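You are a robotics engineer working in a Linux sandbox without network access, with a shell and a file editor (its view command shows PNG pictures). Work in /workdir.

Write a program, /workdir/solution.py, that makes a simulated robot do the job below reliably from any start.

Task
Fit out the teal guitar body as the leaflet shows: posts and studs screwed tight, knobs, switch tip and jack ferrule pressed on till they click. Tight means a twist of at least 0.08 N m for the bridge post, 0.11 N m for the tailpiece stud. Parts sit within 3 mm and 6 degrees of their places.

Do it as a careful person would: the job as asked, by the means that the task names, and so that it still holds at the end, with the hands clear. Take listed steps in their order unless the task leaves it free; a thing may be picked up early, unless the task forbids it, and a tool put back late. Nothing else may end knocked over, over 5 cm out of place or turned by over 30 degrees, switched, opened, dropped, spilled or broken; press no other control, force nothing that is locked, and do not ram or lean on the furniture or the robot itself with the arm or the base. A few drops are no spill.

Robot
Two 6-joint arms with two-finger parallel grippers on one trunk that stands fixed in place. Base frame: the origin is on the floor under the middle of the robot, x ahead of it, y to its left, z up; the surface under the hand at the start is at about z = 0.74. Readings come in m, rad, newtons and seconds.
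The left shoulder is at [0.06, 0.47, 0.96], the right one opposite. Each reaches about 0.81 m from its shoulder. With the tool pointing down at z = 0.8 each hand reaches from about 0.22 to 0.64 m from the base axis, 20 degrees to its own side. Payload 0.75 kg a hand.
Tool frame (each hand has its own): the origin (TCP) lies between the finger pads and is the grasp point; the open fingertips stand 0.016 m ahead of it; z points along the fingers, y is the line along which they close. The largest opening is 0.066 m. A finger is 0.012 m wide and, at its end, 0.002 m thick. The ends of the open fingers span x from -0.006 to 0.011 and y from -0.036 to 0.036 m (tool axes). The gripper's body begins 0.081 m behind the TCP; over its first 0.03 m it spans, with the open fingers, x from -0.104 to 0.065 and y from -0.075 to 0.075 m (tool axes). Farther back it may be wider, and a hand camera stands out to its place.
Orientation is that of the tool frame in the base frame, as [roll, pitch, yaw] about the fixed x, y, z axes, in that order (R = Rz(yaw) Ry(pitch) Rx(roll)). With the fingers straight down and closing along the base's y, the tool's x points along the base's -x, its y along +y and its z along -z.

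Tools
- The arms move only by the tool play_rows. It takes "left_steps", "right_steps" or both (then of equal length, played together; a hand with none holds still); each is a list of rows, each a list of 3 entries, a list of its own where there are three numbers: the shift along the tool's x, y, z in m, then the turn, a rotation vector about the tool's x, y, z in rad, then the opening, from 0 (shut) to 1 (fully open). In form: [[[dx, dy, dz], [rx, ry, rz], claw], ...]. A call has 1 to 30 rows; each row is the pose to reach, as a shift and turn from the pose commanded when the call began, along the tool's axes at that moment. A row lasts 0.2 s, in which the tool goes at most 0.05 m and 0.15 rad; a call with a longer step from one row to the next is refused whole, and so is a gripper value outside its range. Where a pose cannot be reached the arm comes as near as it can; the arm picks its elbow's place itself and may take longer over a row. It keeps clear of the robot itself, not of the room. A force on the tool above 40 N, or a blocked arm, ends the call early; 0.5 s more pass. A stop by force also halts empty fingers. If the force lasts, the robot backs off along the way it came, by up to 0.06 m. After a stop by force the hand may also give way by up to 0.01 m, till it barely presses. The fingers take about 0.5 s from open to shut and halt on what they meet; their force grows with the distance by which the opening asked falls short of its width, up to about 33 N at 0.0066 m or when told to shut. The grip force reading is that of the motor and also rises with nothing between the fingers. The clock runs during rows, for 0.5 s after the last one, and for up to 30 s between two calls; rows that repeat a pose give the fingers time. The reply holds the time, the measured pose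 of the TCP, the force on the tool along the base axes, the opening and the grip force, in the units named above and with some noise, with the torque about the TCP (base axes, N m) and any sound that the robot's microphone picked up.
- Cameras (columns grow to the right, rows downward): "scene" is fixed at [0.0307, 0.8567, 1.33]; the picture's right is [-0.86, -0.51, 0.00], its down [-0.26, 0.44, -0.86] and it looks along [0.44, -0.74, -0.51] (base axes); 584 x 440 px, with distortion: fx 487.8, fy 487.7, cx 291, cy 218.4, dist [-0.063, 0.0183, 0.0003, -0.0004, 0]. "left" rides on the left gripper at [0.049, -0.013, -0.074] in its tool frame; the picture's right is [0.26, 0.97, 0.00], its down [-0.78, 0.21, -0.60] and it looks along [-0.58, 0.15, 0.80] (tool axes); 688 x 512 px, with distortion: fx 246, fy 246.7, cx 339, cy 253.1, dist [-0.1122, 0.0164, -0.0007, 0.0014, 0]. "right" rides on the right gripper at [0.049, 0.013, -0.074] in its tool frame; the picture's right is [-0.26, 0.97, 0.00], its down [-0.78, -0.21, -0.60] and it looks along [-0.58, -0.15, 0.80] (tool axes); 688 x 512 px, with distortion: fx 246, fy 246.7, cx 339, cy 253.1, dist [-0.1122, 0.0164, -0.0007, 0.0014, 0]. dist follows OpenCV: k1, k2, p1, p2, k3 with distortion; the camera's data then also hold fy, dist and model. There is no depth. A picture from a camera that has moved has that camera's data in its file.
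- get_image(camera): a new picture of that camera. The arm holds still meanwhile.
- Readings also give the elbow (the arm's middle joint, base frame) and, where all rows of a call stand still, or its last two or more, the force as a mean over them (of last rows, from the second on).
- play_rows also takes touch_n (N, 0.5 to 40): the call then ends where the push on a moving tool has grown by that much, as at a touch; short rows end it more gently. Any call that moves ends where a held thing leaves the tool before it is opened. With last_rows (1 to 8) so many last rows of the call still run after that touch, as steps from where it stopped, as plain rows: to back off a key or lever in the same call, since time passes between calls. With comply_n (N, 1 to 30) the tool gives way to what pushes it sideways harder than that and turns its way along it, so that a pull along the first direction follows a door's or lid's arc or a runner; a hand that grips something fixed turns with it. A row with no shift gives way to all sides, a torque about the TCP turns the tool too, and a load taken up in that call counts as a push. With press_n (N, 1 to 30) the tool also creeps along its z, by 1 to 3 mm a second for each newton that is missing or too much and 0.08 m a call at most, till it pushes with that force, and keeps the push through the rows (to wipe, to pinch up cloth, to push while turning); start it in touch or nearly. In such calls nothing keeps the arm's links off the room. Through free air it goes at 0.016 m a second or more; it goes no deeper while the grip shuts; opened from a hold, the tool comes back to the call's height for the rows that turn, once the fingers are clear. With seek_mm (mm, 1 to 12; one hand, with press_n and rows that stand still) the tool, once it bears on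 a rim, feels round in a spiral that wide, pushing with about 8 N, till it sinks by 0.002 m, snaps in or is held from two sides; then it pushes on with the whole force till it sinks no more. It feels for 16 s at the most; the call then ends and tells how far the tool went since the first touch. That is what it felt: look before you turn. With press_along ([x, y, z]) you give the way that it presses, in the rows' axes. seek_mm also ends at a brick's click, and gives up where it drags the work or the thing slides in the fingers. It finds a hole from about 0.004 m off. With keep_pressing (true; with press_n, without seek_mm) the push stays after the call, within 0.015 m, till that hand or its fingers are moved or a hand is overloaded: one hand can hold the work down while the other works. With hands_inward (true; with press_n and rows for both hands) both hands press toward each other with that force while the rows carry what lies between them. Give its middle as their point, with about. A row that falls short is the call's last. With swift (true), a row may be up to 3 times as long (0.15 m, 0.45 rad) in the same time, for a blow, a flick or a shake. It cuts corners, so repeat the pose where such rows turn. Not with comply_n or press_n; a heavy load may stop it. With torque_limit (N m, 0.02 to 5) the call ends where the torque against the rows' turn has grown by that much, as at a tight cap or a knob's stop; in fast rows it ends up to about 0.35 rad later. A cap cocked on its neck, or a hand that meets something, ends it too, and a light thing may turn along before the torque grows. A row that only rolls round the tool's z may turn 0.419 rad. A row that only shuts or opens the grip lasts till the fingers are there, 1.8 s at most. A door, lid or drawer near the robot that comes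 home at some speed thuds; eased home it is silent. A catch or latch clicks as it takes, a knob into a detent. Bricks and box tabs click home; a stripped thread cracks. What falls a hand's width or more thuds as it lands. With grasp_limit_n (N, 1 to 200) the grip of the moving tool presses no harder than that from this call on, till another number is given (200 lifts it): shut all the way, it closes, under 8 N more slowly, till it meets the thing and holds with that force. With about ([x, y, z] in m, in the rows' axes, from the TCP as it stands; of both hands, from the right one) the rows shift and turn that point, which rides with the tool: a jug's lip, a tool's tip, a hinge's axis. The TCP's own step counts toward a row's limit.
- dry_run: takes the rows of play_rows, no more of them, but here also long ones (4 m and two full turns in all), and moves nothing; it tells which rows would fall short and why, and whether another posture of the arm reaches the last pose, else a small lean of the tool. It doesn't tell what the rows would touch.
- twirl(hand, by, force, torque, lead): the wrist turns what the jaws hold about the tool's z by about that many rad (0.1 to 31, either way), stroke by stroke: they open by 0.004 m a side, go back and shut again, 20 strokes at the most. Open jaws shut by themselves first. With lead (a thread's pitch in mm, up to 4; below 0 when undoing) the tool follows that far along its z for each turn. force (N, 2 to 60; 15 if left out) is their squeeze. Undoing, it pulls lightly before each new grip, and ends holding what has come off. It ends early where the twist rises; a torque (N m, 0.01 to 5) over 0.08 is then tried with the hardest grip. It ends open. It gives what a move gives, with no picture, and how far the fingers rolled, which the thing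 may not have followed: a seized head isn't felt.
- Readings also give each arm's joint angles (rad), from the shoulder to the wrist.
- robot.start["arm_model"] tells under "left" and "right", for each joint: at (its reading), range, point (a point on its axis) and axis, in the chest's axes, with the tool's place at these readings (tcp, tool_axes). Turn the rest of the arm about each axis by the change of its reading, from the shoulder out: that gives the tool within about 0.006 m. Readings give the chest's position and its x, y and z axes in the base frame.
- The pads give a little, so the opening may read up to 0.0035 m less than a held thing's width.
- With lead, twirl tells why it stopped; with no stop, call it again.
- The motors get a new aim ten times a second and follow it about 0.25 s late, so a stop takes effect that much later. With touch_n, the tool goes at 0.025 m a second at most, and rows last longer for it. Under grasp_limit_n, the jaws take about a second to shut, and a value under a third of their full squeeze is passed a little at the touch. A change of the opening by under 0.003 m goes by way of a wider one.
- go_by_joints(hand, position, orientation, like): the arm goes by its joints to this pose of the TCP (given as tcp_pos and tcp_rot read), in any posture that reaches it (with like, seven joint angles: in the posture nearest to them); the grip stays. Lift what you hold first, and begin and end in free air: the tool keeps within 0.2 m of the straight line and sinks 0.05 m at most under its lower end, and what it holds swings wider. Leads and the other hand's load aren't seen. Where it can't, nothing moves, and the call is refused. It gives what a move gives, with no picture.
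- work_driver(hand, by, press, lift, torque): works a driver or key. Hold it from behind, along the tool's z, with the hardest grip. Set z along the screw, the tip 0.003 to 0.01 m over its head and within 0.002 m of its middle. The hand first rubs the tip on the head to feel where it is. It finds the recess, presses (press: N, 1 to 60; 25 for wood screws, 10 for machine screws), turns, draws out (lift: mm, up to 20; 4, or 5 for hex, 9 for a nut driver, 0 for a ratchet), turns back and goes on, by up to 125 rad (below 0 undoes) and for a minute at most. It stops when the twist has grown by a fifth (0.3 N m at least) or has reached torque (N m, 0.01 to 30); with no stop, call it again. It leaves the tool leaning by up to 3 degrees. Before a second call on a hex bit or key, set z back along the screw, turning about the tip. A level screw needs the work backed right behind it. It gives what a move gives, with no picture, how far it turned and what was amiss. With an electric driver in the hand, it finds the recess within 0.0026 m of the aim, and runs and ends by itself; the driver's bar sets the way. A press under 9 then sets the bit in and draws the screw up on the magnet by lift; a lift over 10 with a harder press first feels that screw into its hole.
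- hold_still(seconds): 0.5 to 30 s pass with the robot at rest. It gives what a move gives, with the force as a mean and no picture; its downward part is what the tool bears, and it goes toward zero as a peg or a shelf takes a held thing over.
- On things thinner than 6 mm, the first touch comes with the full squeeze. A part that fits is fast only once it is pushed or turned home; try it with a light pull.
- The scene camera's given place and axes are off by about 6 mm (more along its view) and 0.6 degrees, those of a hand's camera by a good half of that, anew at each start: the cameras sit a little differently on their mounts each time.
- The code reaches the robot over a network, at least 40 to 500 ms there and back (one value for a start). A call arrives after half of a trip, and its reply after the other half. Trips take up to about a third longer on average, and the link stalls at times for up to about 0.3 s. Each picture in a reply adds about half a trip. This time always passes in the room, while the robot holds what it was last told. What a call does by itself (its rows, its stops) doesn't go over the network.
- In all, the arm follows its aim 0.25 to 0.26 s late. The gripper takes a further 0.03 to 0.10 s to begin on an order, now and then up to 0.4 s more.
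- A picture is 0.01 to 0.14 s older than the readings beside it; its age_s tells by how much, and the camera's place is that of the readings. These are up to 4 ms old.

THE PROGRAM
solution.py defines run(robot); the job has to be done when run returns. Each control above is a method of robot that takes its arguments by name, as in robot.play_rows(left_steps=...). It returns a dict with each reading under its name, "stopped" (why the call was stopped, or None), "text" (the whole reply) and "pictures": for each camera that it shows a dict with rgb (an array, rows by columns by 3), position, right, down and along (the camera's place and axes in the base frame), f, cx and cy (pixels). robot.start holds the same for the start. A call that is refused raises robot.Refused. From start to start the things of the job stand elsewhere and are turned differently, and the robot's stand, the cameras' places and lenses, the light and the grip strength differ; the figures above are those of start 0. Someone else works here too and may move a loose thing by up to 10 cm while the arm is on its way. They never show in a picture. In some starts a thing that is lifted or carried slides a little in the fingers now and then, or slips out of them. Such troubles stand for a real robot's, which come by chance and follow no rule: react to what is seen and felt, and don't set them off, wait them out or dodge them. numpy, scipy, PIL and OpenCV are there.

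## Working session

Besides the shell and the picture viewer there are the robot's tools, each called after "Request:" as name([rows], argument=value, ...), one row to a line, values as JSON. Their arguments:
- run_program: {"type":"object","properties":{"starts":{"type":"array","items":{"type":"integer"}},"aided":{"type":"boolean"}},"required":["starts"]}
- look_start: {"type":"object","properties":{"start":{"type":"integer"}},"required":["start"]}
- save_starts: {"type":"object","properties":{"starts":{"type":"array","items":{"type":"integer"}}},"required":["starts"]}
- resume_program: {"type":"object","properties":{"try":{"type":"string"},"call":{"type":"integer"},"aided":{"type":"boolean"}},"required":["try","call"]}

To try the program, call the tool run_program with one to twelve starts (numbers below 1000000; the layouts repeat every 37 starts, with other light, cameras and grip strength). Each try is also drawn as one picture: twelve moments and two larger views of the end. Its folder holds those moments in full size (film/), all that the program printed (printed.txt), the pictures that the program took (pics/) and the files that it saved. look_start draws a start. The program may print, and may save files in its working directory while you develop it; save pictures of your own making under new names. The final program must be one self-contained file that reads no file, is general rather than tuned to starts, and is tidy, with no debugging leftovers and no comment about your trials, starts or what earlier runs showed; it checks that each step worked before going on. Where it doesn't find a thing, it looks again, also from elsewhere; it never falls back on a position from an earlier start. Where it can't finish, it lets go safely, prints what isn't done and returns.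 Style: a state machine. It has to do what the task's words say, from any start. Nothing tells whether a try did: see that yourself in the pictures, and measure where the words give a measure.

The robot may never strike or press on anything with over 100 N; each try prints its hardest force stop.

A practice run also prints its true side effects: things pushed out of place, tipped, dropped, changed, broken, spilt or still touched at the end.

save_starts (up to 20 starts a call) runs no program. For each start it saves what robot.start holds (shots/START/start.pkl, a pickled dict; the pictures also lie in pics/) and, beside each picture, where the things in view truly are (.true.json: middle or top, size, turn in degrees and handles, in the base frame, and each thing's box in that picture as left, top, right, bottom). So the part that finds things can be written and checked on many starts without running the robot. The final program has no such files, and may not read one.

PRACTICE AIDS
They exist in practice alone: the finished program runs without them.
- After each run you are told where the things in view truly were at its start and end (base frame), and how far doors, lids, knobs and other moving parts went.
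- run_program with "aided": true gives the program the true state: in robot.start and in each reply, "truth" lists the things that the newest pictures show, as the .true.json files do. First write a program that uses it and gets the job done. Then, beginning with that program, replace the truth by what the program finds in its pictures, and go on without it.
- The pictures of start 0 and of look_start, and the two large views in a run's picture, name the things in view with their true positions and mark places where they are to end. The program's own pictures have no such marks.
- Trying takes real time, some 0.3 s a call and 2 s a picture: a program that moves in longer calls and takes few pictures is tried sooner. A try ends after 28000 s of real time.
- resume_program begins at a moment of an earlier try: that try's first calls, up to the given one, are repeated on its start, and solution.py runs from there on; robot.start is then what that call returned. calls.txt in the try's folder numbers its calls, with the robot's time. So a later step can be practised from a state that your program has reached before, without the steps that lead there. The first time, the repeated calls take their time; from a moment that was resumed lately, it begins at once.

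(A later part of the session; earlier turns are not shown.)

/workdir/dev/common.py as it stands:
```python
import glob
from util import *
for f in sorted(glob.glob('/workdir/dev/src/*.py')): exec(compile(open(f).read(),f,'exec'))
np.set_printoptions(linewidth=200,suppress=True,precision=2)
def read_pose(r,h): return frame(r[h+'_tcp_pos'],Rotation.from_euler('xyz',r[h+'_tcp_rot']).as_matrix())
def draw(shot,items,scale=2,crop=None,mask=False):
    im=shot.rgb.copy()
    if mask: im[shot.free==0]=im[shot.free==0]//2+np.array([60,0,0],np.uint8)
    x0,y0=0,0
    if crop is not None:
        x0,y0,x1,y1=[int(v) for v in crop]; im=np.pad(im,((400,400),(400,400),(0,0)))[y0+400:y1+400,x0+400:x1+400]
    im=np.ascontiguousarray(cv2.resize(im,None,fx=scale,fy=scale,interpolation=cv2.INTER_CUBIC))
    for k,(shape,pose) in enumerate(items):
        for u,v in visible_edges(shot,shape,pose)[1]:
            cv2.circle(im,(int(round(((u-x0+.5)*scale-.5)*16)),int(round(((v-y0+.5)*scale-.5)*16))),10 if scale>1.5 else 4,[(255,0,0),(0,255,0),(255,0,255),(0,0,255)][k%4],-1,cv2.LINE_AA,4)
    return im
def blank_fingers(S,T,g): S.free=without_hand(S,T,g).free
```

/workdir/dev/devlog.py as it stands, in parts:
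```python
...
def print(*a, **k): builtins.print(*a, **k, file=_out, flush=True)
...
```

```bash
cd /workdir; ls runs/029_start32/pics | tr '\n' ' ' | head -c 2500; echo; tail -90 runs/029_start32/calls.txt | tr '\n' ';'; cat dev/v.py; cat dev/off.py; cat dev/build.py; cat dev/devlog.py
```

```text
000_left.json 000_left.png 000_right.json 000_right.png 000_scene.json 000_scene.png 003_left.json 003_left.png 006_left.json 006_left.png 010_left.json 010_left.png 013_left.json 013_left.png 017_left.json 017_left.png 021_left.json 021_left.png 025_left.json 025_left.png 028_left.json 028_left.png 032_right.json 032_right.png 034_right.json 034_right.png 038_right.json 038_right.png 042_right.json 042_right.png 045_right.json 045_right.png 049_right.json 049_right.png 053_right.json 053_right.png 056_right.json 056_right.png 060_right.json 060_right.png 068_right.json 068_right.png 080_left.json 080_left.png 087_left.json 087_left.png 090_left.json 090_left.png 099_left.json 099_left.png 104_right.json 104_right.png 111_right.json 111_right.png 127_right.json 127_right.png 132_right.json 132_right.png 136_right.json 136_right.png 144_left.json 144_left.png 148_left.json 148_left.png 153_left.json 153_left.png 157_left.json 157_left.png 163_left.json 163_left.png 167_left.json 167_left.png 172_left.json 172_left.png 174_left.json 174_left.png 185_left.json 185_left.png 187_left.json 187_left.png 196_left.json 196_left.png 206_left.json 206_left.png 210_left.json 210_left.png 215_left.json 215_left.png 220_left.json 220_left.png 224_left.json 224_left.png 228_left.json 228_left.png 233_left.json 233_left.png 239_left.json 239_left.png 243_left.json 243_left.png 247_left.json 247_left.png 251_left.json 251_left.png 261_left.json 261_left.png 270_left.json 270_left.png 273_left.json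 273_left.png 330_left.json 330_left.png 332_left.json 332_left.png 386_left.json 386_left.png 
256 551.9 s play_rows;257 553.8 s play_rows;258 555.9 s play_rows;259 557.0 s play_rows;260 558.0 s play_rows;261 559.4 s play_rows;262 560.7 s play_rows;263 562.6 s play_rows;264 564.7 s play_rows;265 565.9 s play_rows;266 567.1 s play_rows;267 570.4 s play_rows;268 572.3 s play_rows;269 573.6 s play_rows;270 574.6 s play_rows;271 575.7 s play_rows;272 577.1 s play_rows;273 584.2 s play_rows;274 587.9 s play_rows;275 592.3 s play_rows;276 593.3 s go_by_joints;277 595.5 s play_rows;278 596.8 s play_rows;279 598.2 s play_rows;280 605.3 s play_rows;281 606.4 s go_by_joints;282 608.3 s play_rows;283 610.4 s play_rows;284 611.5 s go_by_joints;285 612.7 s play_rows;286 614.3 s play_rows;287 615.6 s play_rows;288 616.8 s play_rows;289 618.5 s play_rows;290 619.7 s play_rows;291 620.1 s get_image;292 622.7 s play_rows;293 623.1 s get_image;294 625.3 s play_rows;295 626.6 s play_rows;296 627.8 s play_rows;297 629.0 s play_rows;298 630.1 s play_rows;299 631.2 s play_rows;300 632.5 s play_rows;301 637.8 s play_rows;302 641.9 s play_rows;303 648.8 s play_rows;304 652.9 s play_rows;305 659.1 s play_rows;306 663.2 s play_rows;307 669.5 s play_rows;308 673.6 s play_rows;309 676.3 s play_rows;310 678.3 s play_rows;311 679.8 s play_rows;312 681.7 s play_rows;313 683.9 s play_rows;314 685.0 s play_rows;315 686.1 s play_rows;316 687.5 s play_rows;317 694.0 s play_rows;318 697.7 s play_rows;319 701.0 s play_rows;320 702.0 s go_by_joints;321 703.4 s play_rows;322 705.0 s play_rows;323 706.9 s play_rows;324 708.8 s play_rows;325 709.9 s play_rows;326 711.7 s play_rows;327 713.8 s play_rows;328 714.9 s play_rows;329 716.0 s play_rows;330 717.4 s play_rows;331 718.5 s play_rows;332 719.7 s play_rows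;333 720.7 s play_rows;334 724.0 s play_rows;335 725.1 s go_by_joints;336 726.7 s play_rows;337 730.5 s play_rows;338 731.6 s go_by_joints;339 733.3 s play_rows;340 734.4 s play_rows;341 736.0 s play_rows;342 737.3 s play_rows;343 737.7 s get_image;344 742.5 s play_rows;345 745.5 s go_by_joints;# usage: v.py run call[,call..] [scale] [cols] [crop half-size around fit]  -> /tmp/a.png with overlays of notes
import sys
from common import *
KINDS = {k.name: k for gs in Bench.SIDES.values() for ks in gs for k in ks}
def shots_of(run):
    L,P=load(run); G=[l for l in L if l['name']=='get_image']; out={}
    for l,p in zip(G,P):
        cam=[n for n in l['notes'] if 'camera' in n]
        out[l['n']]=(l,p,cam[0] if cam else None)
    return L,out
def shot_at(out,n):
    l,p,c=out[n]; S=Shot(p)
    if c: S.camera=c['camera']; S=without_hand(S,c['T'],c['gap'])
    return S
if __name__=='__main__':
    run=sys.argv[1]; L,out=shots_of(run); sc=float(sys.argv[3]) if len(sys.argv)>3 else 1; cols=int(sys.argv[4]) if len(sys.argv)>4 else 2; half=int(sys.argv[5]) if len(sys.argv)>5 else 0
    plain=len(sys.argv)>6
    ims=[];lab=[]
    for n in sys.argv[2].split(','):
        n=min(out,key=lambda k:abs(k-int(n))); S=shot_at(out,n); l,p,c=out[n]
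        items=[(KINDS[x['kind']].shape,x['pose']) for x in l['notes'] if x.get('kind')]
        crop=None
        if half:
            u,v=S.project(apply(items[-1][1],items[-1][0].corners.mean(0))) if items else S.project(apply(c['T'],PAD_END)); crop=(u-half,v-half,u+half,v+half)
        ims.append(draw(S,[] if plain else items,sc,crop)); lab.append('%d %s'%(n,l['tag']))
    sheet(ims,cols=cols,labels=lab)
# offline helpers: job_at(run, call), shots(run, calls)
import io, zlib, time
from v import *
import common
class Up(pickle.Unpickler):
    def persistent_load(s, p): return {'k': lambda v: KINDS[v], 's': lambda v: LEAFLET[v], 'r': lambda v: None, 'n': lambda v: None, 'c': lambda v: getattr(common, v)}[p[0]](p[1])
def job_at(run, call):
    S = pickle.load(open(glob.glob('/workdir/runs/' + run)[0] + '/snaps.pkl', 'rb')); n = max(k for k in S if k <= call)
    return Up(io.BytesIO(zlib.decompress(S[n][1]))).load()
_c = {}
def shots(run, a, b):
    if run not in _c: _c.clear(); _c[run] = shots_of(run)
    L, out = _c[run]
    return [shot_at(out, n) for n in sorted(out) if a < n <= b and out[n][2]]
def truths(run, a, b, name):
    L, out = _c[run]; name = {'amber knob': 'volume knob', 'black knob': 'tone knob', 'bridge': 'guitar bridge', 'silver pickup': 'neck pickup', 'black pickup': 'bridge pickup', 'pickguard': 'white pickguard'}.get(name, name); T = {}
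    for l in L:
        if a < l['n'] <= b:
            for t in l['reply'].get('truth') or []:
                if t['name'] == name: T[tuple(np.round(t['centre'], 2))] = t
    return list(T.values())
import sys,glob,pickle,base64
# usage: build.py [extra.py ...] [run:call]   |  build.py final
src=''.join(open(f).read() for f in sorted(glob.glob('/workdir/dev/src/*.py')))
if sys.argv[1:]!=['final']:
    src+=open('/workdir/dev/devlog.py').read()
    for a in sys.argv[1:]:
        if ':' in a:
            r,c=a.split(':'); S=pickle.load(open(f'/workdir/runs/{r}/snaps.pkl','rb')); print('resume at',S[int(c)][0])
            src+='RESUME = %r\n'%base64.b64encode(pickle.dumps((int(c),*S[int(c)])))
        else: src+=open(a).read()
open('/workdir/solution.py','w').write(src); compile(src,'solution.py','exec')


# ---- development hooks
import pickle, time, traceback, builtins, io, base64, zlib
np.set_printoptions(linewidth=200, suppress=True, precision=1)
_out = open('out.txt', 'w')
def print(*a, **k): builtins.print(*a, **k, file=_out, flush=True)
U = np.array([1e3] * 3 + [57.3] * 3)
KINDS = {k.name: k for gs in Bench.SIDES.values() for ks in gs for k in ks}
RESUME = None
class Log:
    def __init__(s, robot): s.r = robot; s.L = []; s.Refused = robot.Refused; s.start = robot.start; s.last = robot.start; s.tag = ''; s.npic = 0; s.n0 = 0; s.snaps = {}
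    @property
    def n(s): return s.n0 + len(s.L)
    def __getattr__(s, n):
        def f(**k):
            t = time.time(); r = getattr(s.r, n)(**k)
            rr = dict(r, pictures={a: {c: d for c, d in b.items() if c != 'rgb'} for a, b in r.get('pictures', {}).items()})
            s.L.append(dict(name=n, n=s.n + 1, args=k, reply=rr, wall=time.time() - t, tag=s.tag, before={a: b for a, b in s.last.items() if a not in ('pictures', 'text', 'arm_model', 'truth')}, notes=[]))
            if 'left_tcp_pos' in r: s.last = r
            else: s.npic += 1
            extra = [l for l in r['text'].split('\n') if not l.startswith(('left_', 'right_', 'chest', 'time', 'left joints allow', 'right joints allow', 'stops so far')) and l.strip() and n != 'get_image' and 'truth' not in l]
            if extra: print('   !#%d %s:' % (s.n, n), ' / '.join(extra)[:500].replace('; the commanded pose is now the measured one', ';M'))
            return r
        return f
    def note(s, **k):
        if s.L: s.L[-1]['notes'].append(k)
    def save(s): pickle.dump(s.L, open('log.pkl', 'wb')); pickle.dump(s.snaps, open('snaps.pkl', 'wb'))
class Pk(pickle.Pickler):
    def persistent_id(s, o):
        if isinstance(o, Kind): return ('k', o.name)
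        if isinstance(o, Step): return ('s', ALL.index(o))
        if isinstance(o, Log): return ('r', 0)
        if isinstance(o, Route): return ('n', 0)
        if isinstance(o, type) and globals().get(o.__name__) is o and o.__module__ == Job.__module__: return ('c', o.__name__)
class Up(pickle.Unpickler):
    def persistent_load(s, p): return {'k': lambda v: KINDS[v], 's': lambda v: ALL[v], 'r': lambda v: LOG, 'n': lambda v: None, 'c': lambda v: globals()[v]}[p[0]](p[1])
ALL = list(LEAFLET)
def snap(job):
    job.bench.readings.pop('pictures', None); job.bench.readings.pop('truth', None); b = io.BytesIO(); Pk(b).dump(job); return zlib.compress(b.getvalue())
def wrap(cls, name, after):
    f = getattr(cls, name)
    def g(self, *a, **k):
        r = f(self, *a, **k); after(self, r, *a, **k); return r
    setattr(cls, name, g)
def wrap_state(st):
    f = getattr(Job, st.name.lower())
    def g(self):
        global JOB
        JOB = self
        LOG.snaps.setdefault(LOG.n, (st.name, snap(self))); LOG.tag = st.name
        if st.name != 'NEXT_STEP': print(' %s #%d t%.0f' % (st.name, LOG.n, LOG.last['time']))
        r = f(self)
        if st.name == 'NEXT_STEP' and r.name in ('PLAN', 'REACH_SCREW'): print('STEP', ALL.index(self.step), self.step.kind.name, '#%d t%.0f' % (LOG.n, LOG.last['time'])); LOG.save()
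        if st.name == 'SURVEY': print('  body', self.bench.calibration.state[:4] * U[:4])
        return r
    setattr(Job, st.name.lower(), g)
def lean(T): return np.degrees(np.arccos(np.clip(-T[2, 2], -1, 1)))
def hooks():
    global search_shape
    for st in State:
        if st.name != 'END': wrap_state(st)
    wrap(Bench, 'look', lambda s, r, arm, **k: LOG.note(camera=r.camera, T=arm.pose, gap=arm.gap, body=s.body, parts=[(p.kind.name, p.pose, bool(p.step)) for p in s.parts]))
    _learn = Calibration.learn
    def learn(s, arm, read, seen, info):
        d = (s.body() @ inverse(seen) - s.true_pose(arm, read))[:3, 3] / MM; _learn(s, arm, read, seen, info); print('   cal#%d' % LOG.n, d)
    Calibration.learn = learn
    _ss = search_shape
    def search_shape(shots, shape, pose, *a, **k):
        f = _ss(shots, shape, pose, *a, **k); nm = [n for n, kk in KINDS.items() if kk.shape.corners is shape.corners]
        print('   fit#%d %.2f' % (LOG.n, f.support), twist_between(pose, f.pose) * U); LOG.note(kind=nm[0] if nm else None, pose=f.pose, guess=pose, support=f.support); return f
    wrap(Bench, 'gather', lambda s, r, shots, patch, kinds: [print('   missing', kind.name) for kind in kinds if s.missing(kind)])
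    def weighed(s, r, shots, kind, guesses, ev):
        D = []
        for f in r:
            if all(norm(apply(f.pose, kind.middle) - apply(g.pose, kind.middle)) > .01 or f.pose[:3, 2] @ g.pose[:3, 2] < .9 for g in D): D.append(f)
        print('   weigh#%d' % LOG.n, ' '.join('e%.0f/%.2f(%d,%d,%d)t%d' % (f.evidence, f.support, *(apply(f.pose, kind.middle) / MM), np.degrees(tilt_of(f.pose))) for f in D[:3]), truth(JOB, r and apply(r[0].pose, kind.middle)[:2].tolist()))
        if r: LOG.note(kind=kind.name, pose=r[0].pose, support=r[0].support)
    wrap(Bench, 'weigh', weighed)
    wrap(Route, 'first_grasp', lambda s, r, fu: print('   plan', r[0].name, 'cost %.1f gcost %.1f lean %.0f seats %d' % (r[2], r[1].cost, lean(r[1].tool), r[1].seats), apply(r[1].tool, PAD_END) / MM, 'places', len(s.stages), 'width %.0f' % (r[1].width / MM)))
    def dest(s, r, arm, hold, seats):
        P = r[0].pose @ r[1]; print('   dest', int(r[0] is s.seat), P[:3, 3] / MM, 'tilt %.0f lean %.0f cost %.1f stretch %.3f' % (np.degrees(tilt_of(P)), lean(P @ inverse(hold)), s.ease(arm, r[0], r[1][None], inverse(hold), arm.gap + SPARE)[0], arm.linkage.stretch(P @ inverse(hold))))
    wrap(Route, 'destination', dest)
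    def show(tag): return lambda s, r, *a, **k: print('    %s%s' % (tag, np.array(a, float)), (s.error() * U)[[0, 1, 2, 5]], 'F', s.arm.reading('contact_force').round().astype(int))
    wrap(Load, 'sink', show('sink')); wrap(Load, 'stir', show('stir'))
    wrap(Load, 'settle', lambda s, r, *a: print('    settled#%d' % LOG.n, r))
    _insp = Load.inspect
    def inspect(s):
        h = s.hold; r = _insp(s); print('   inspect', r, twist_between(h, s.hold) * U); return r
    Load.inspect = inspect
    wrap(Arm, 'roll', lambda s, r, a, *aa, **k: print('    roll#%d %.2f' % (LOG.n, a), not r, (JOB.load.error() * U)[:3], 'tip', -s.miss(JOB.load.goal(JOB.load.level), FINGERTIP * UP)[:3] / MM, 'lvl %.1f gap %.1f lag %.1f T %.2f' % (JOB.load.level, s.gap / MM, rot_vector((inverse(s.read()) @ s.command)[:3, :3])[2] * 1e3, s.reading('wrist_torque')[2]), 'Fz %d' % s.reading('contact_force')[2], truth(JOB)))
    wrap(Arm, 'grip', lambda s, r, o, **k: o < MM and print('    gap %.1f' % (s.gap / MM), s.reading('grip_force')))
    wrap(Arm, 'travel', lambda s, r, goal, *a: print('    travel#%d' % LOG.n, s.miss(goal)[:3] / MM, 'gap %.1f' % (s.gap / MM)))
def run(robot):
    global LOG
    LOG = Log(robot); t = time.time(); hooks(); job = None
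    try:
        if RESUME:
            LOG.n0, st, blob = pickle.loads(base64.b64decode(RESUME)); job = Up(io.BytesIO(zlib.decompress(blob))).load()
            job.bench.readings.update({k: v for k, v in robot.start.items() if k != 'pictures'}); resumed(job)
            if st not in ('NEXT_STEP', 'PLAN', 'SEARCH', 'SCRUTINISE', 'WITHDRAW'): job.route = Route(job.bench, job.part, job.step)
            job.run(State[st])
        else: job = Job(LOG); job.run()
    except Exception: print(traceback.format_exc()[-1500:]); builtins.print(traceback.format_exc()[-400:])
    finally:
        LOG.save(); m = 'calls %d pics %d sim %.0f wall %.0f cpu %.0f mem %d left %s' % (LOG.n, LOG.npic, LOG.last['time'], time.time() - t, time.process_time(), __import__('resource').getrusage(0).ru_maxrss // 1024, [ALL.index(s) for s in job.steps_left()] if job else '?'); print(m); builtins.print(m)
def resumed(job): pass
TN = {'amber knob': 'volume knob', 'black knob': 'tone knob', 'bridge': 'guitar bridge', 'silver pickup': 'neck pickup', 'black pickup': 'bridge pickup', 'pickguard': 'white pickguard'}
def truth(job, c=None):
    c = c or (job.bench.body @ job.step.seat())[:2, 3]; n = job.step.kind.name
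    T = [t for l in LOG.L[:-4:-1] for t in l['reply'].get('truth') or [] if t['name'] == TN.get(n, n) and norm(np.array(t['centre'][:2]) - c) < .025]
    return 'yaw %d tilt %d foot %d' % (T[0]['yaw'], T[0]['tilt'], T[0]['foot_top_z'][0] * 1e3 + .5) if T else ''
```

```bash
cd /workdir; cat > dev/sh.py <<'E'
# usage: sh.py run first last [scale cols]  -> /tmp/a.png  (contact sheet of a run's pics by index)
import sys,glob,cv2,numpy as np,os
fs=sorted(glob.glob('/workdir/runs/%s/pics/*.png'%sys.argv[1]),key=lambda f:int(os.path.basename(f).split('_')[0]))[3:]
calls=[l.split()[0] for l in open('/workdir/runs/%s/calls.txt'%sys.argv[1]) if 'get_image' in l]
idx=list(range(len(fs)))
sel=idx[int(sys.argv[2]):(int(sys.argv[3]) or None)] if ',' not in sys.argv[2] else [int(x) for x in sys.argv[2].split(',') if x]
sc=float(sys.argv[4]) if len(sys.argv)>4 else .5; cols=int(sys.argv[5]) if len(sys.argv)>5 else 4
ims=[]
for i in sel:
    im=cv2.resize(cv2.imread(fs[i]),None,fx=sc,fy=sc,interpolation=cv2.INTER_AREA if sc<1 else cv2.INTER_CUBIC); cv2.putText(im,'%d #%s %s'%(i,calls[i],os.path.basename(fs[i])[:-4]),(3,14),0,.5,(0,255,255),1); ims.append(im)
while len(ims)%cols: ims.append(0*ims[0])
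cv2.imwrite('/tmp/a.png',np.vstack([np.hstack(ims[i:i+cols]) for i in range(0,len(ims),cols)])); print(len(fs),len(calls))
E
python3 dev/sh.py 029_start32 13,14,15,54 0 1 2
```

```text
55 55
```

View /tmp/a.png

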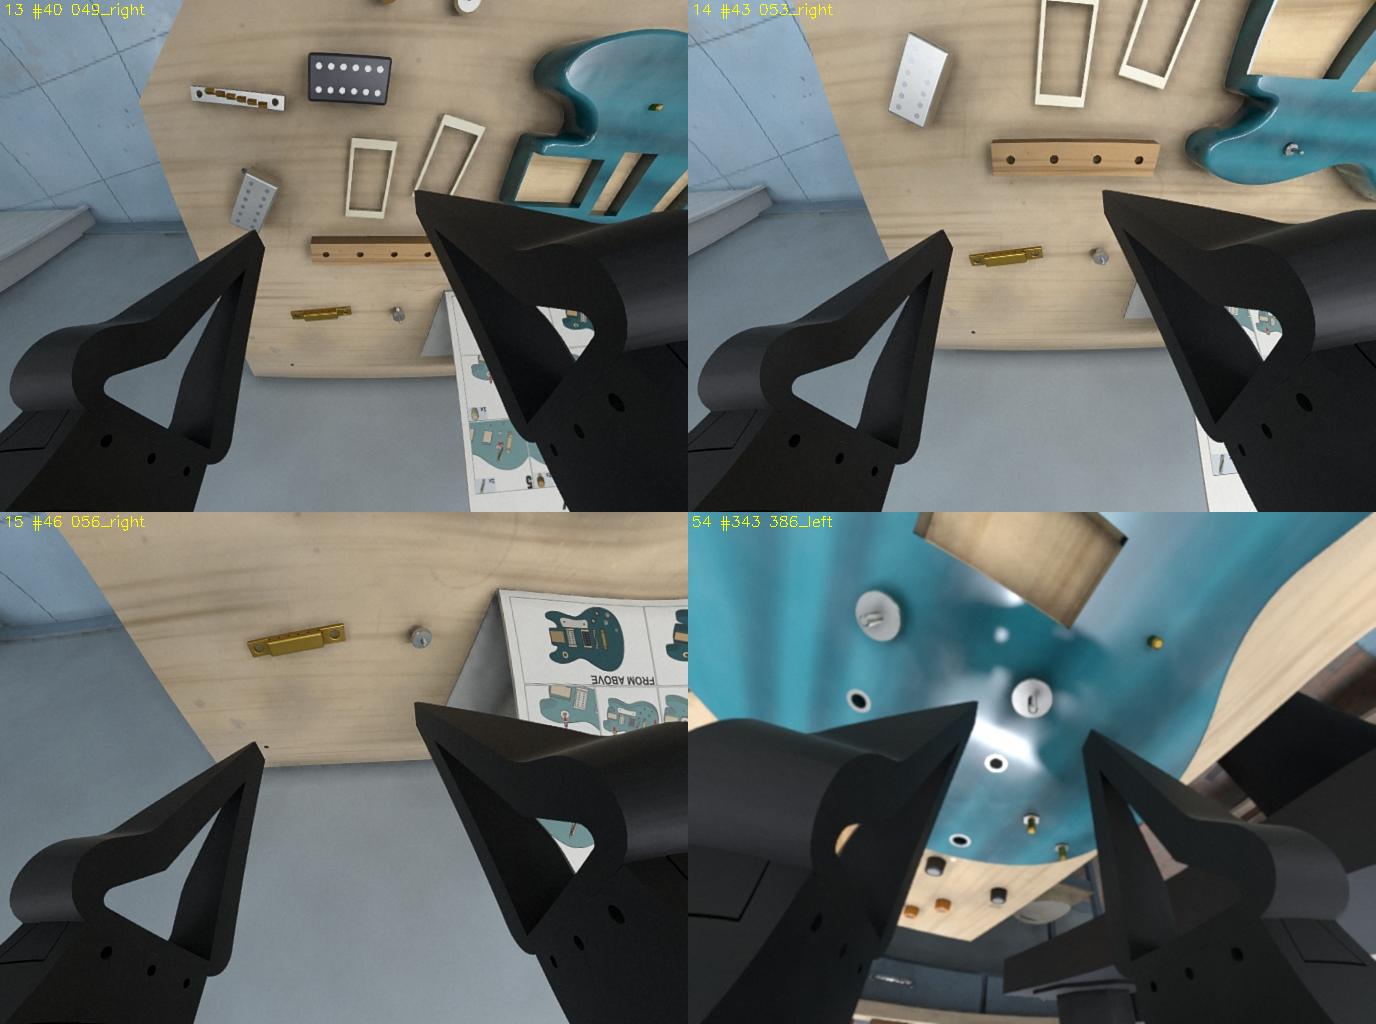

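```bash
cd /workdir; python3 dev/sh.py 029_start27 -30 0 .45 5; cp /tmp/a.png /tmp/b.png;  python3 dev/sh.py 029_start27 4,5,6,7 0 1 2
```

```text
162 162
162 162
```

View /tmp/a.png

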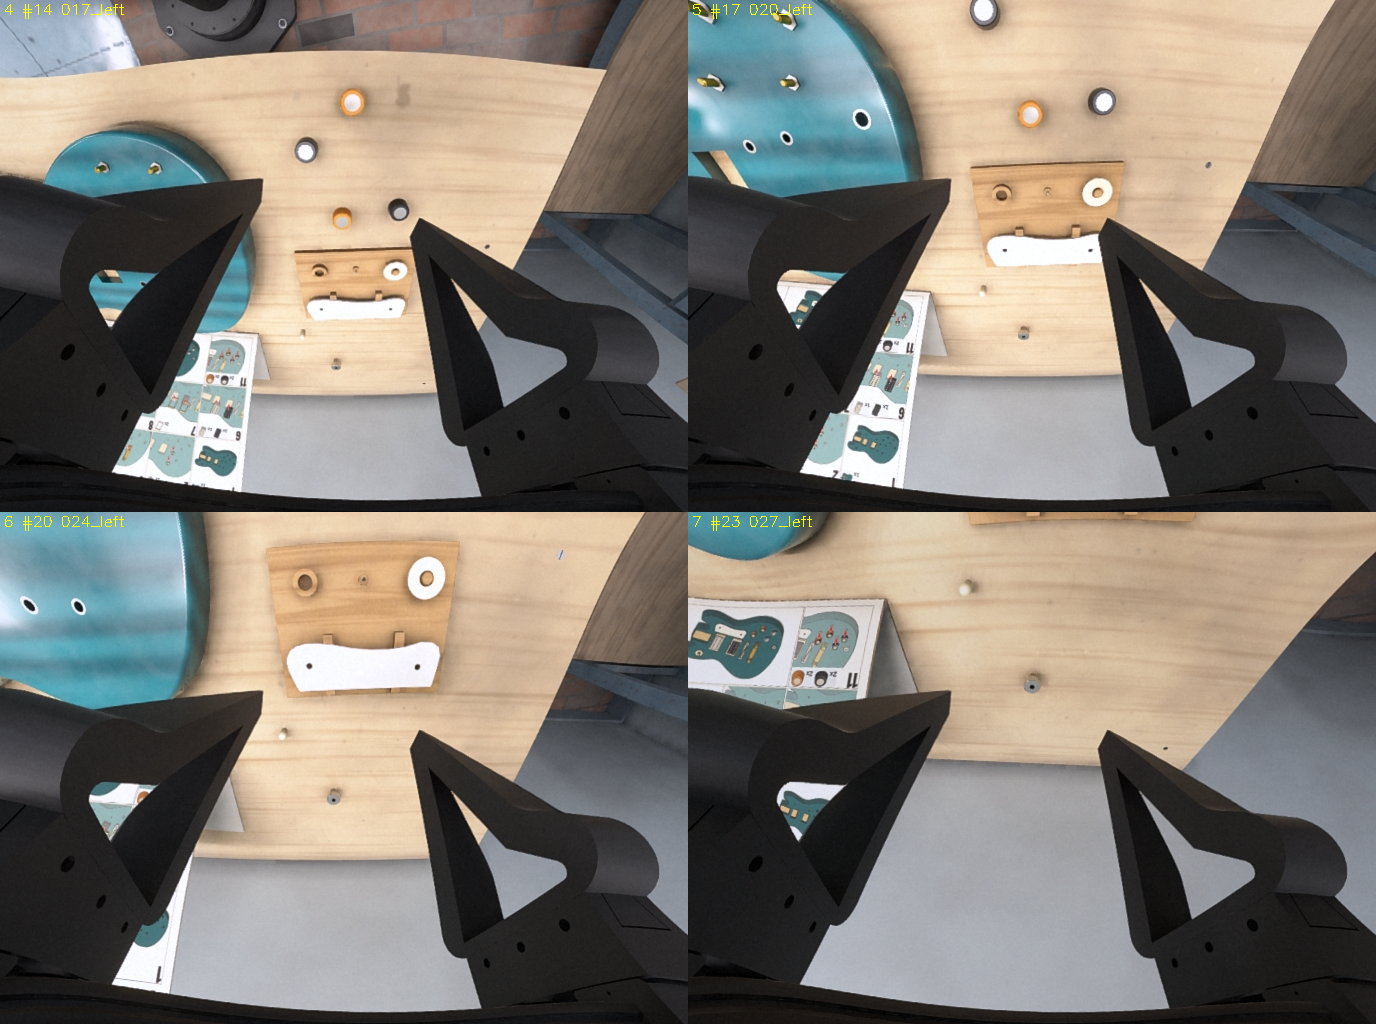

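View /tmp/b.png

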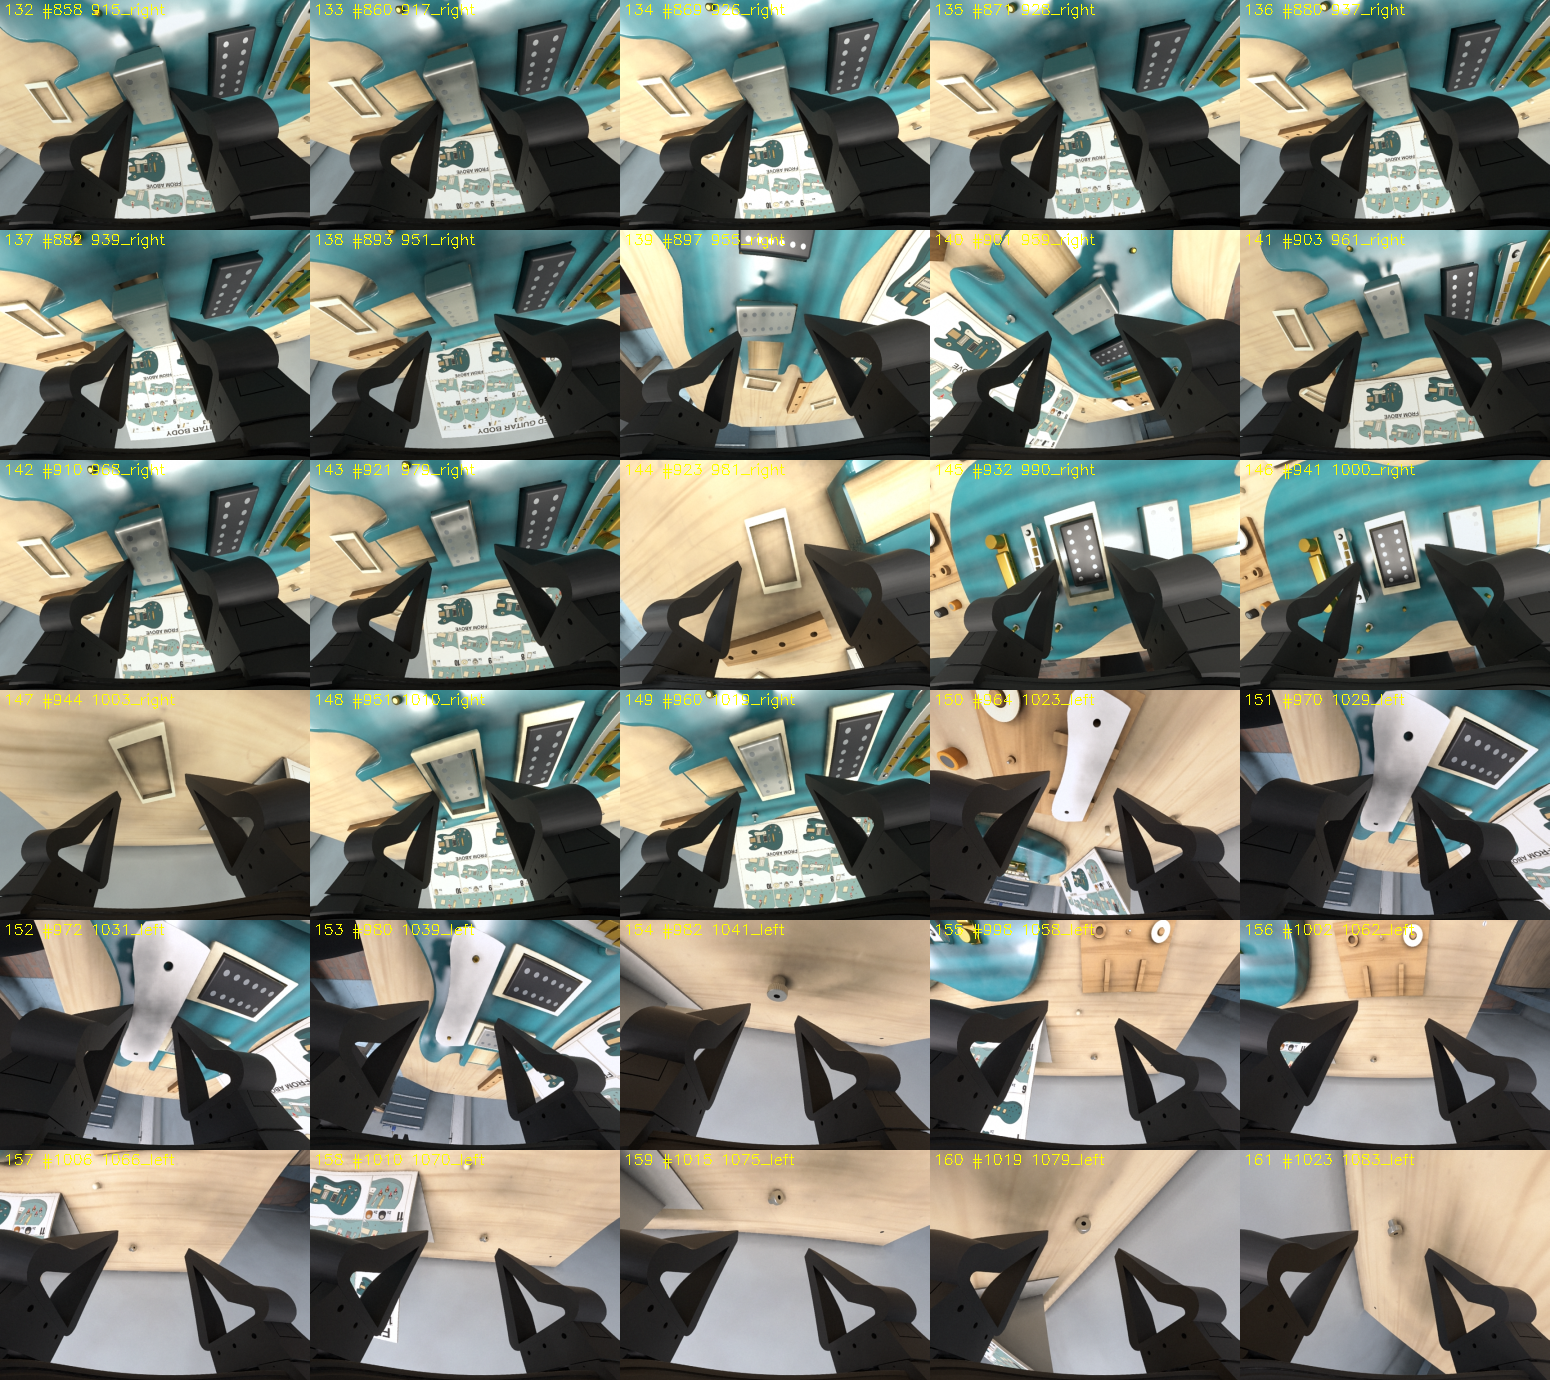

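```bash
cd /workdir; python3 dev/sh.py 029_start24 -84 -54 .45 5; cp /tmp/a.png /tmp/b.png;  python3 dev/sh.py 029_start24 4,5,6,7 0 1 2; sed -n 978,1000p runs/029_start27/calls.txt | tr '\n' ';'; ls shots | tr '\n' ' '
```

```text
179 179
179 179
978 1939.1 s play_rows;979 1940.3 s play_rows;980 1940.6 s get_image;981 1946.9 s play_rows;982 1947.1 s get_image;983 1949.7 s play_rows;984 1951.1 s play_rows;985 1952.2 s play_rows;986 1953.2 s play_rows;987 1955.1 s play_rows;988 1957.3 s play_rows;989 1958.4 s play_rows;990 1959.5 s play_rows;991 1960.7 s play_rows;992 1961.8 s play_rows;993 1963.7 s play_rows;994 1965.3 s play_rows;995 1966.5 s play_rows;996 1968.4 s go_by_joints;997 1969.6 s hold_still;998 1969.8 s get_image;999 1971.2 s play_rows;1000 1972.4 s go_by_joints;0 1 10 11 2 3 4 5 6 7 8 9 
```

View /tmp/a.png

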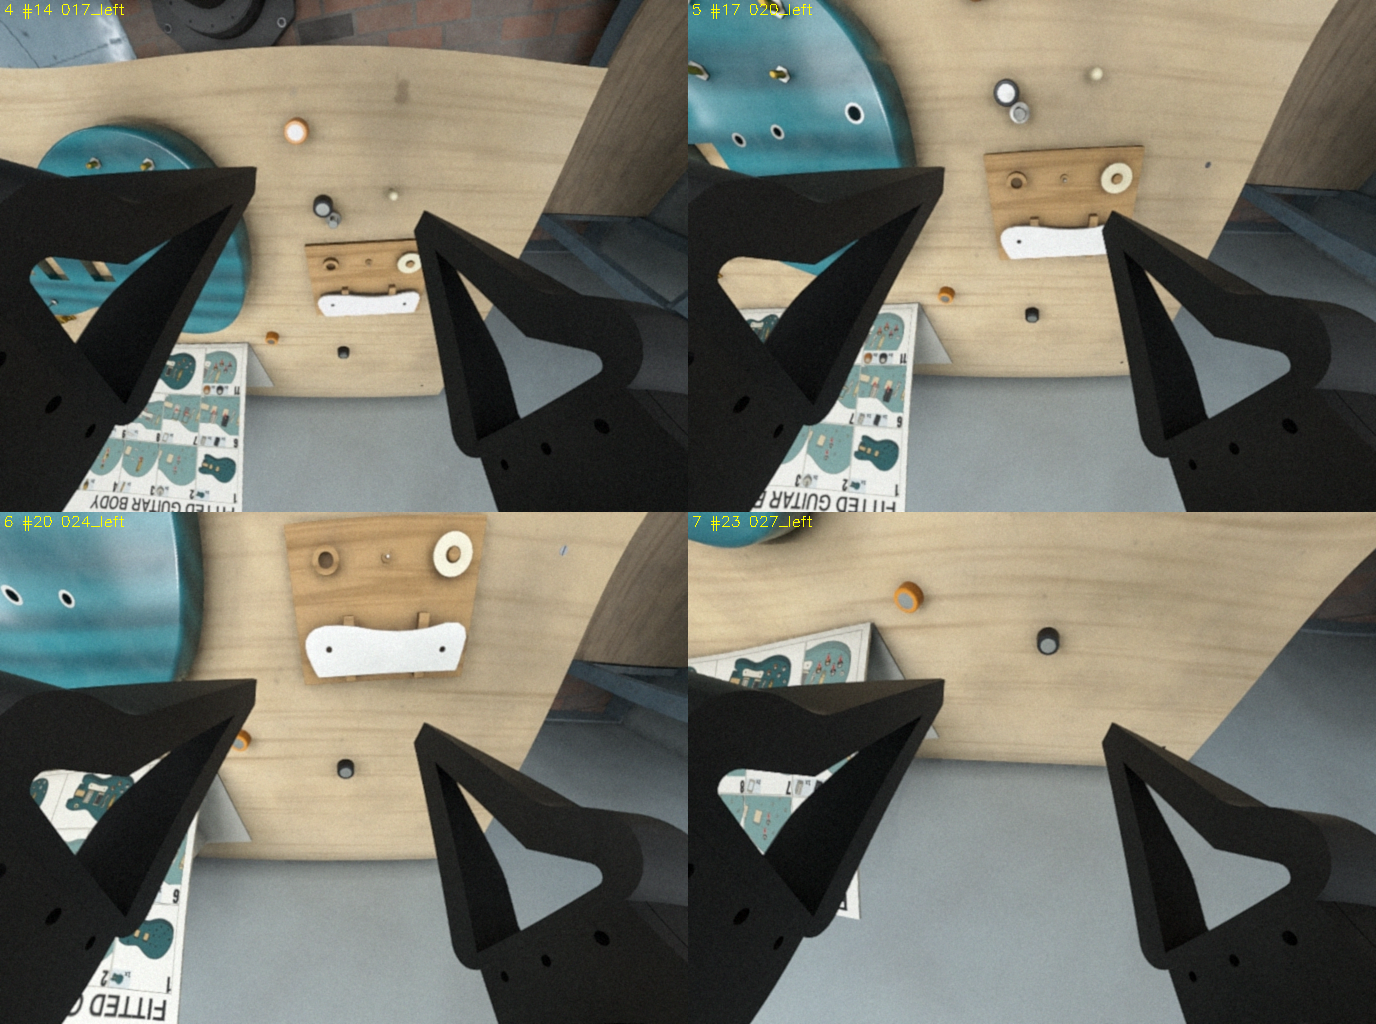

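View /tmp/b.png

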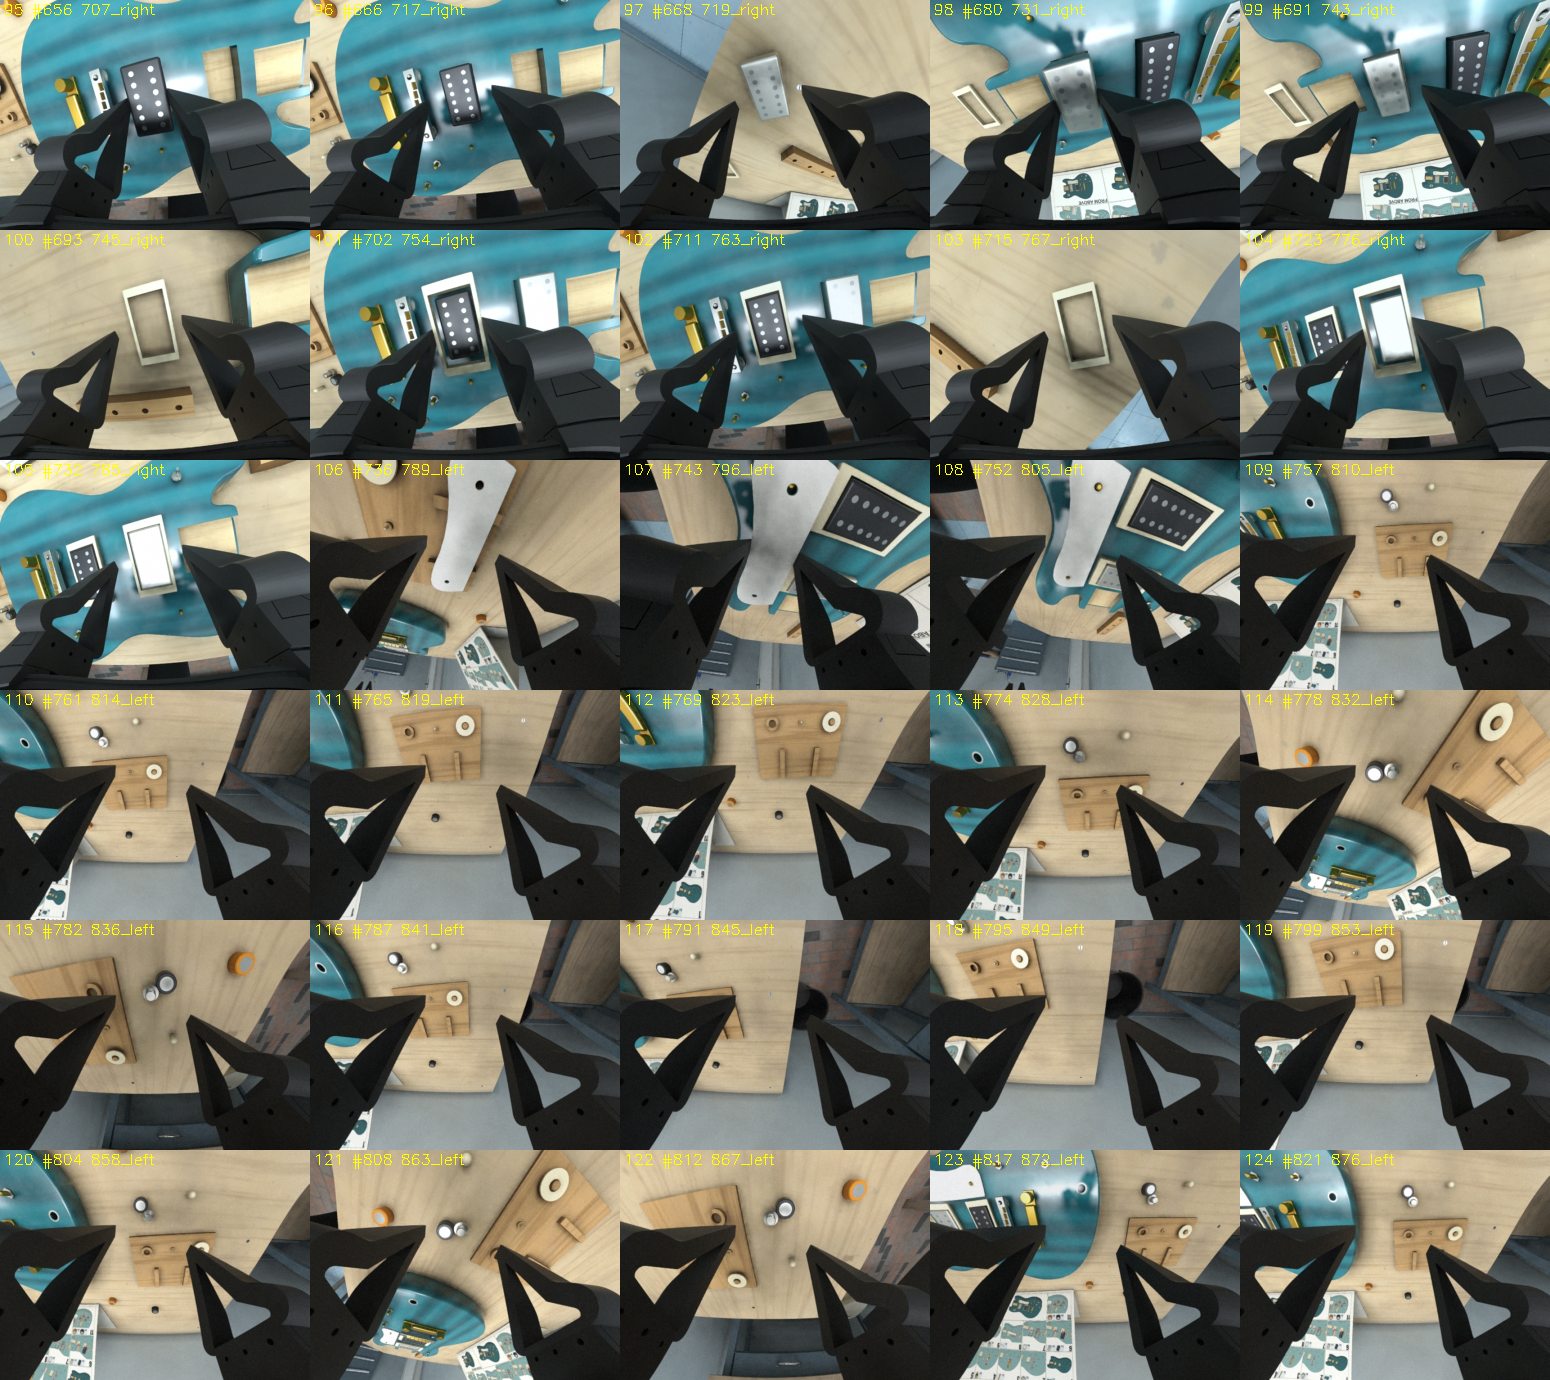

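```bash
cd /workdir/dev; ls; tail -n 8 y*.py | head -80; cat common.py | head -40
```

```text
arm1.py
arm2.py
arm3.py
ba0.py
ba1.py
body1.py
body2.py
body3.py
bodypar.pkl
bodyviews.pkl
bodyviews2.pkl
build.py
cal1.py
col1.py
common.py
crops.py
det1.py
det2.py
devlog.py
dims.py
drops.py
e1.py
e2.py
e3.py
e4.py
e5.py
e6.py
ed.py
fing.py
fing2.py
fx1.py
jl.py
kin.py
lag1.py
lag2.py
lf1.py
lib0.py
o.sh
off.py
old
parts0.py
parts1.py
parts2.py
parts3.py
parts4.py
parts5.py
parts6.py
plan1.py
poses005.pkl
pv.py
q.py
quiet.py
r.sh
s.py
sh.py
src
sw1.py
t1.py
t10.py
t11.py
t12.py
t13.py
t14.py
t15.py
t16.py
t17.py
t18.py
t19.py
t2.py
t20.py
t21.py
t22.py
t23.py
t24.py
t3.py
t4.py
t5.py
t6.py
t7.py
t8.py
t9.py
truth.pkl
truth2.pkl
util.py
v.py
views.pkl
vis0.py
x0.py
x1.py
x2.py
x3.py
y1.py
y2.py
y20.py
y21.py
y22.py
y23.py
y3.py
y4.py
==> y1.py <==
    for k in range(4):
        r = a.call('twirl', hand=a.name, by=10., lead=1.25, force=20, torque=0.2); a.command = a.read()
        print('    twirl', (load.error() * U), a.reading('contact_force'), a.reading('wrist_torque') * 100, a.gap, LOG.last['time'])
        if r['stopped']: break
    a.opening = a.gap; a.rise(.03)
    return State.VERIFY
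Job.screw = screw
LEAFLET[:] = LEAFLET[1:2]

==> y2.py <==
    return State.VERIFY
Job.screw = screw
_sv = Job.survey
def survey(self):
    r = _sv(self); y = self.bench.body[1, 3]
    LEAFLET[:] = [ALL[i] for i in (0, 2, 3)] if abs(y - .125) < .01 or y < .029 else ALL[6:]
    return r
Job.survey = survey

==> y20.py <==
        T = [t for l in LOG.L[before - LOG.n:] for t in l['reply'].get('truth') or [] if t['name'] == name and all(norm(t['centre'][:2] - q.middle[:2]) > .02 for q in bench.parts if q.kind is kind)]
        t = min(T, key=lambda t: norm(t['centre'] - p)) if T else None
        print('DROP', kind.name, p / MM, t); LOG.note(drop=kind.name, first=before, truth=t, job=blob)
        c = np.array(t['centre']) if t else p; used.append(c)
        bench.fixtures.append(np.r_[c + around(kind.radius + 3 * MM), c + around(kind.radius) + UP * (t['foot_top_z'][1] - c[2] if t else .02)])
        LOG.save()
    job.park(job.arm)
Job.run = _drops

==> y21.py <==
    def my_play(self, commands, **options):
        if not state['on']: return play(self, commands, **options)
        state['on'] = False; state['count'][JOB.step] += 1; k = int(state['dice'].integers(3, max(4, len(commands) - 3)))
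        play(self, commands[:k]); self.opening = min(FULL_GAP, self.gap + 7 * MM); print('   inject', self.pose[:3, 3] / MM)
        play(self, commands[k:k + 2]); self.opening = 0; play(self, commands[k + 2:k + 3] + [commands[min(k + 2, len(commands) - 1)]] * 3)
        return False
    Arm.travel, Arm.play = my_travel, my_play
_inject()

==> y22.py <==
        g = grasp_on(WASHER, WASHER.grips[0], np.radians(pitch)); job.grasp = replace(g, tool=route.easiest(arm, route.start, g) @ g.tool)
        job.load = load = Load(job.bench, arm, part, inverse(job.grasp.tool)); part.sure = True; P = part.pose
        print('EXP', squeeze, pitch)
        if job.approach() is not State.TAKE: break
        if job.take() is not State.CARRY: continue
        load.hover(25, route.relief, hand_points(arm.gap), 5 * MM); load.inspect()
        job.set_down()
    raise SystemError

==> y23.py <==
_left = Job.steps_left
Job.steps_left = lambda s: [x for x in _left(s) if ALL.index(x) < 5]

==> y3.py <==
    return State.VERIFY
Job.press = press
_sv = Job.survey
def survey(self):
    r = _sv(self); y = self.bench.body[1, 3]
    LEAFLET[:] = [ALL[i] for i in (0, 2, 3)] if abs(y - .125) < .01 or y < .029 else ALL[10:]
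    return r
Job.survey = survey

==> y4.py <==
    return State.NEXT_STEP
Job.tighten = tighten
_rd = Job.run_down
def run_down(self):
    self.load.count = getattr(self.load, 'count', 0) + self.load.span
    return State.TIGHTEN if self.load.count > 50 else _rd(self)
Job.run_down = run_down
LEAFLET[:] = ALL[:6]
import glob
from util import *
for f in sorted(glob.glob('/workdir/dev/src/*.py')): exec(compile(open(f).read(),f,'exec'))
np.set_printoptions(linewidth=200,suppress=True,precision=2)
def read_pose(r,h): return frame(r[h+'_tcp_pos'],Rotation.from_euler('xyz',r[h+'_tcp_rot']).as_matrix())
def draw(shot,items,scale=2,crop=None,mask=False):
    im=shot.rgb.copy()
    if mask: im[shot.free==0]=im[shot.free==0]//2+np.array([60,0,0],np.uint8)
    x0,y0=0,0
    if crop is not None:
        x0,y0,x1,y1=[int(v) for v in crop]; im=np.pad(im,((400,400),(400,400),(0,0)))[y0+400:y1+400,x0+400:x1+400]
    im=np.ascontiguousarray(cv2.resize(im,None,fx=scale,fy=scale,interpolation=cv2.INTER_CUBIC))
    for k,(shape,pose) in enumerate(items):
        for u,v in visible_edges(shot,shape,pose)[1]:
            cv2.circle(im,(int(round(((u-x0+.5)*scale-.5)*16)),int(round(((v-y0+.5)*scale-.5)*16))),10 if scale>1.5 else 4,[(255,0,0),(0,255,0),(255,0,255),(0,0,255)][k%4],-1,cv2.LINE_AA,4)
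    return im
def blank_fingers(S,T,g): S.free=without_hand(S,T,g).free
```

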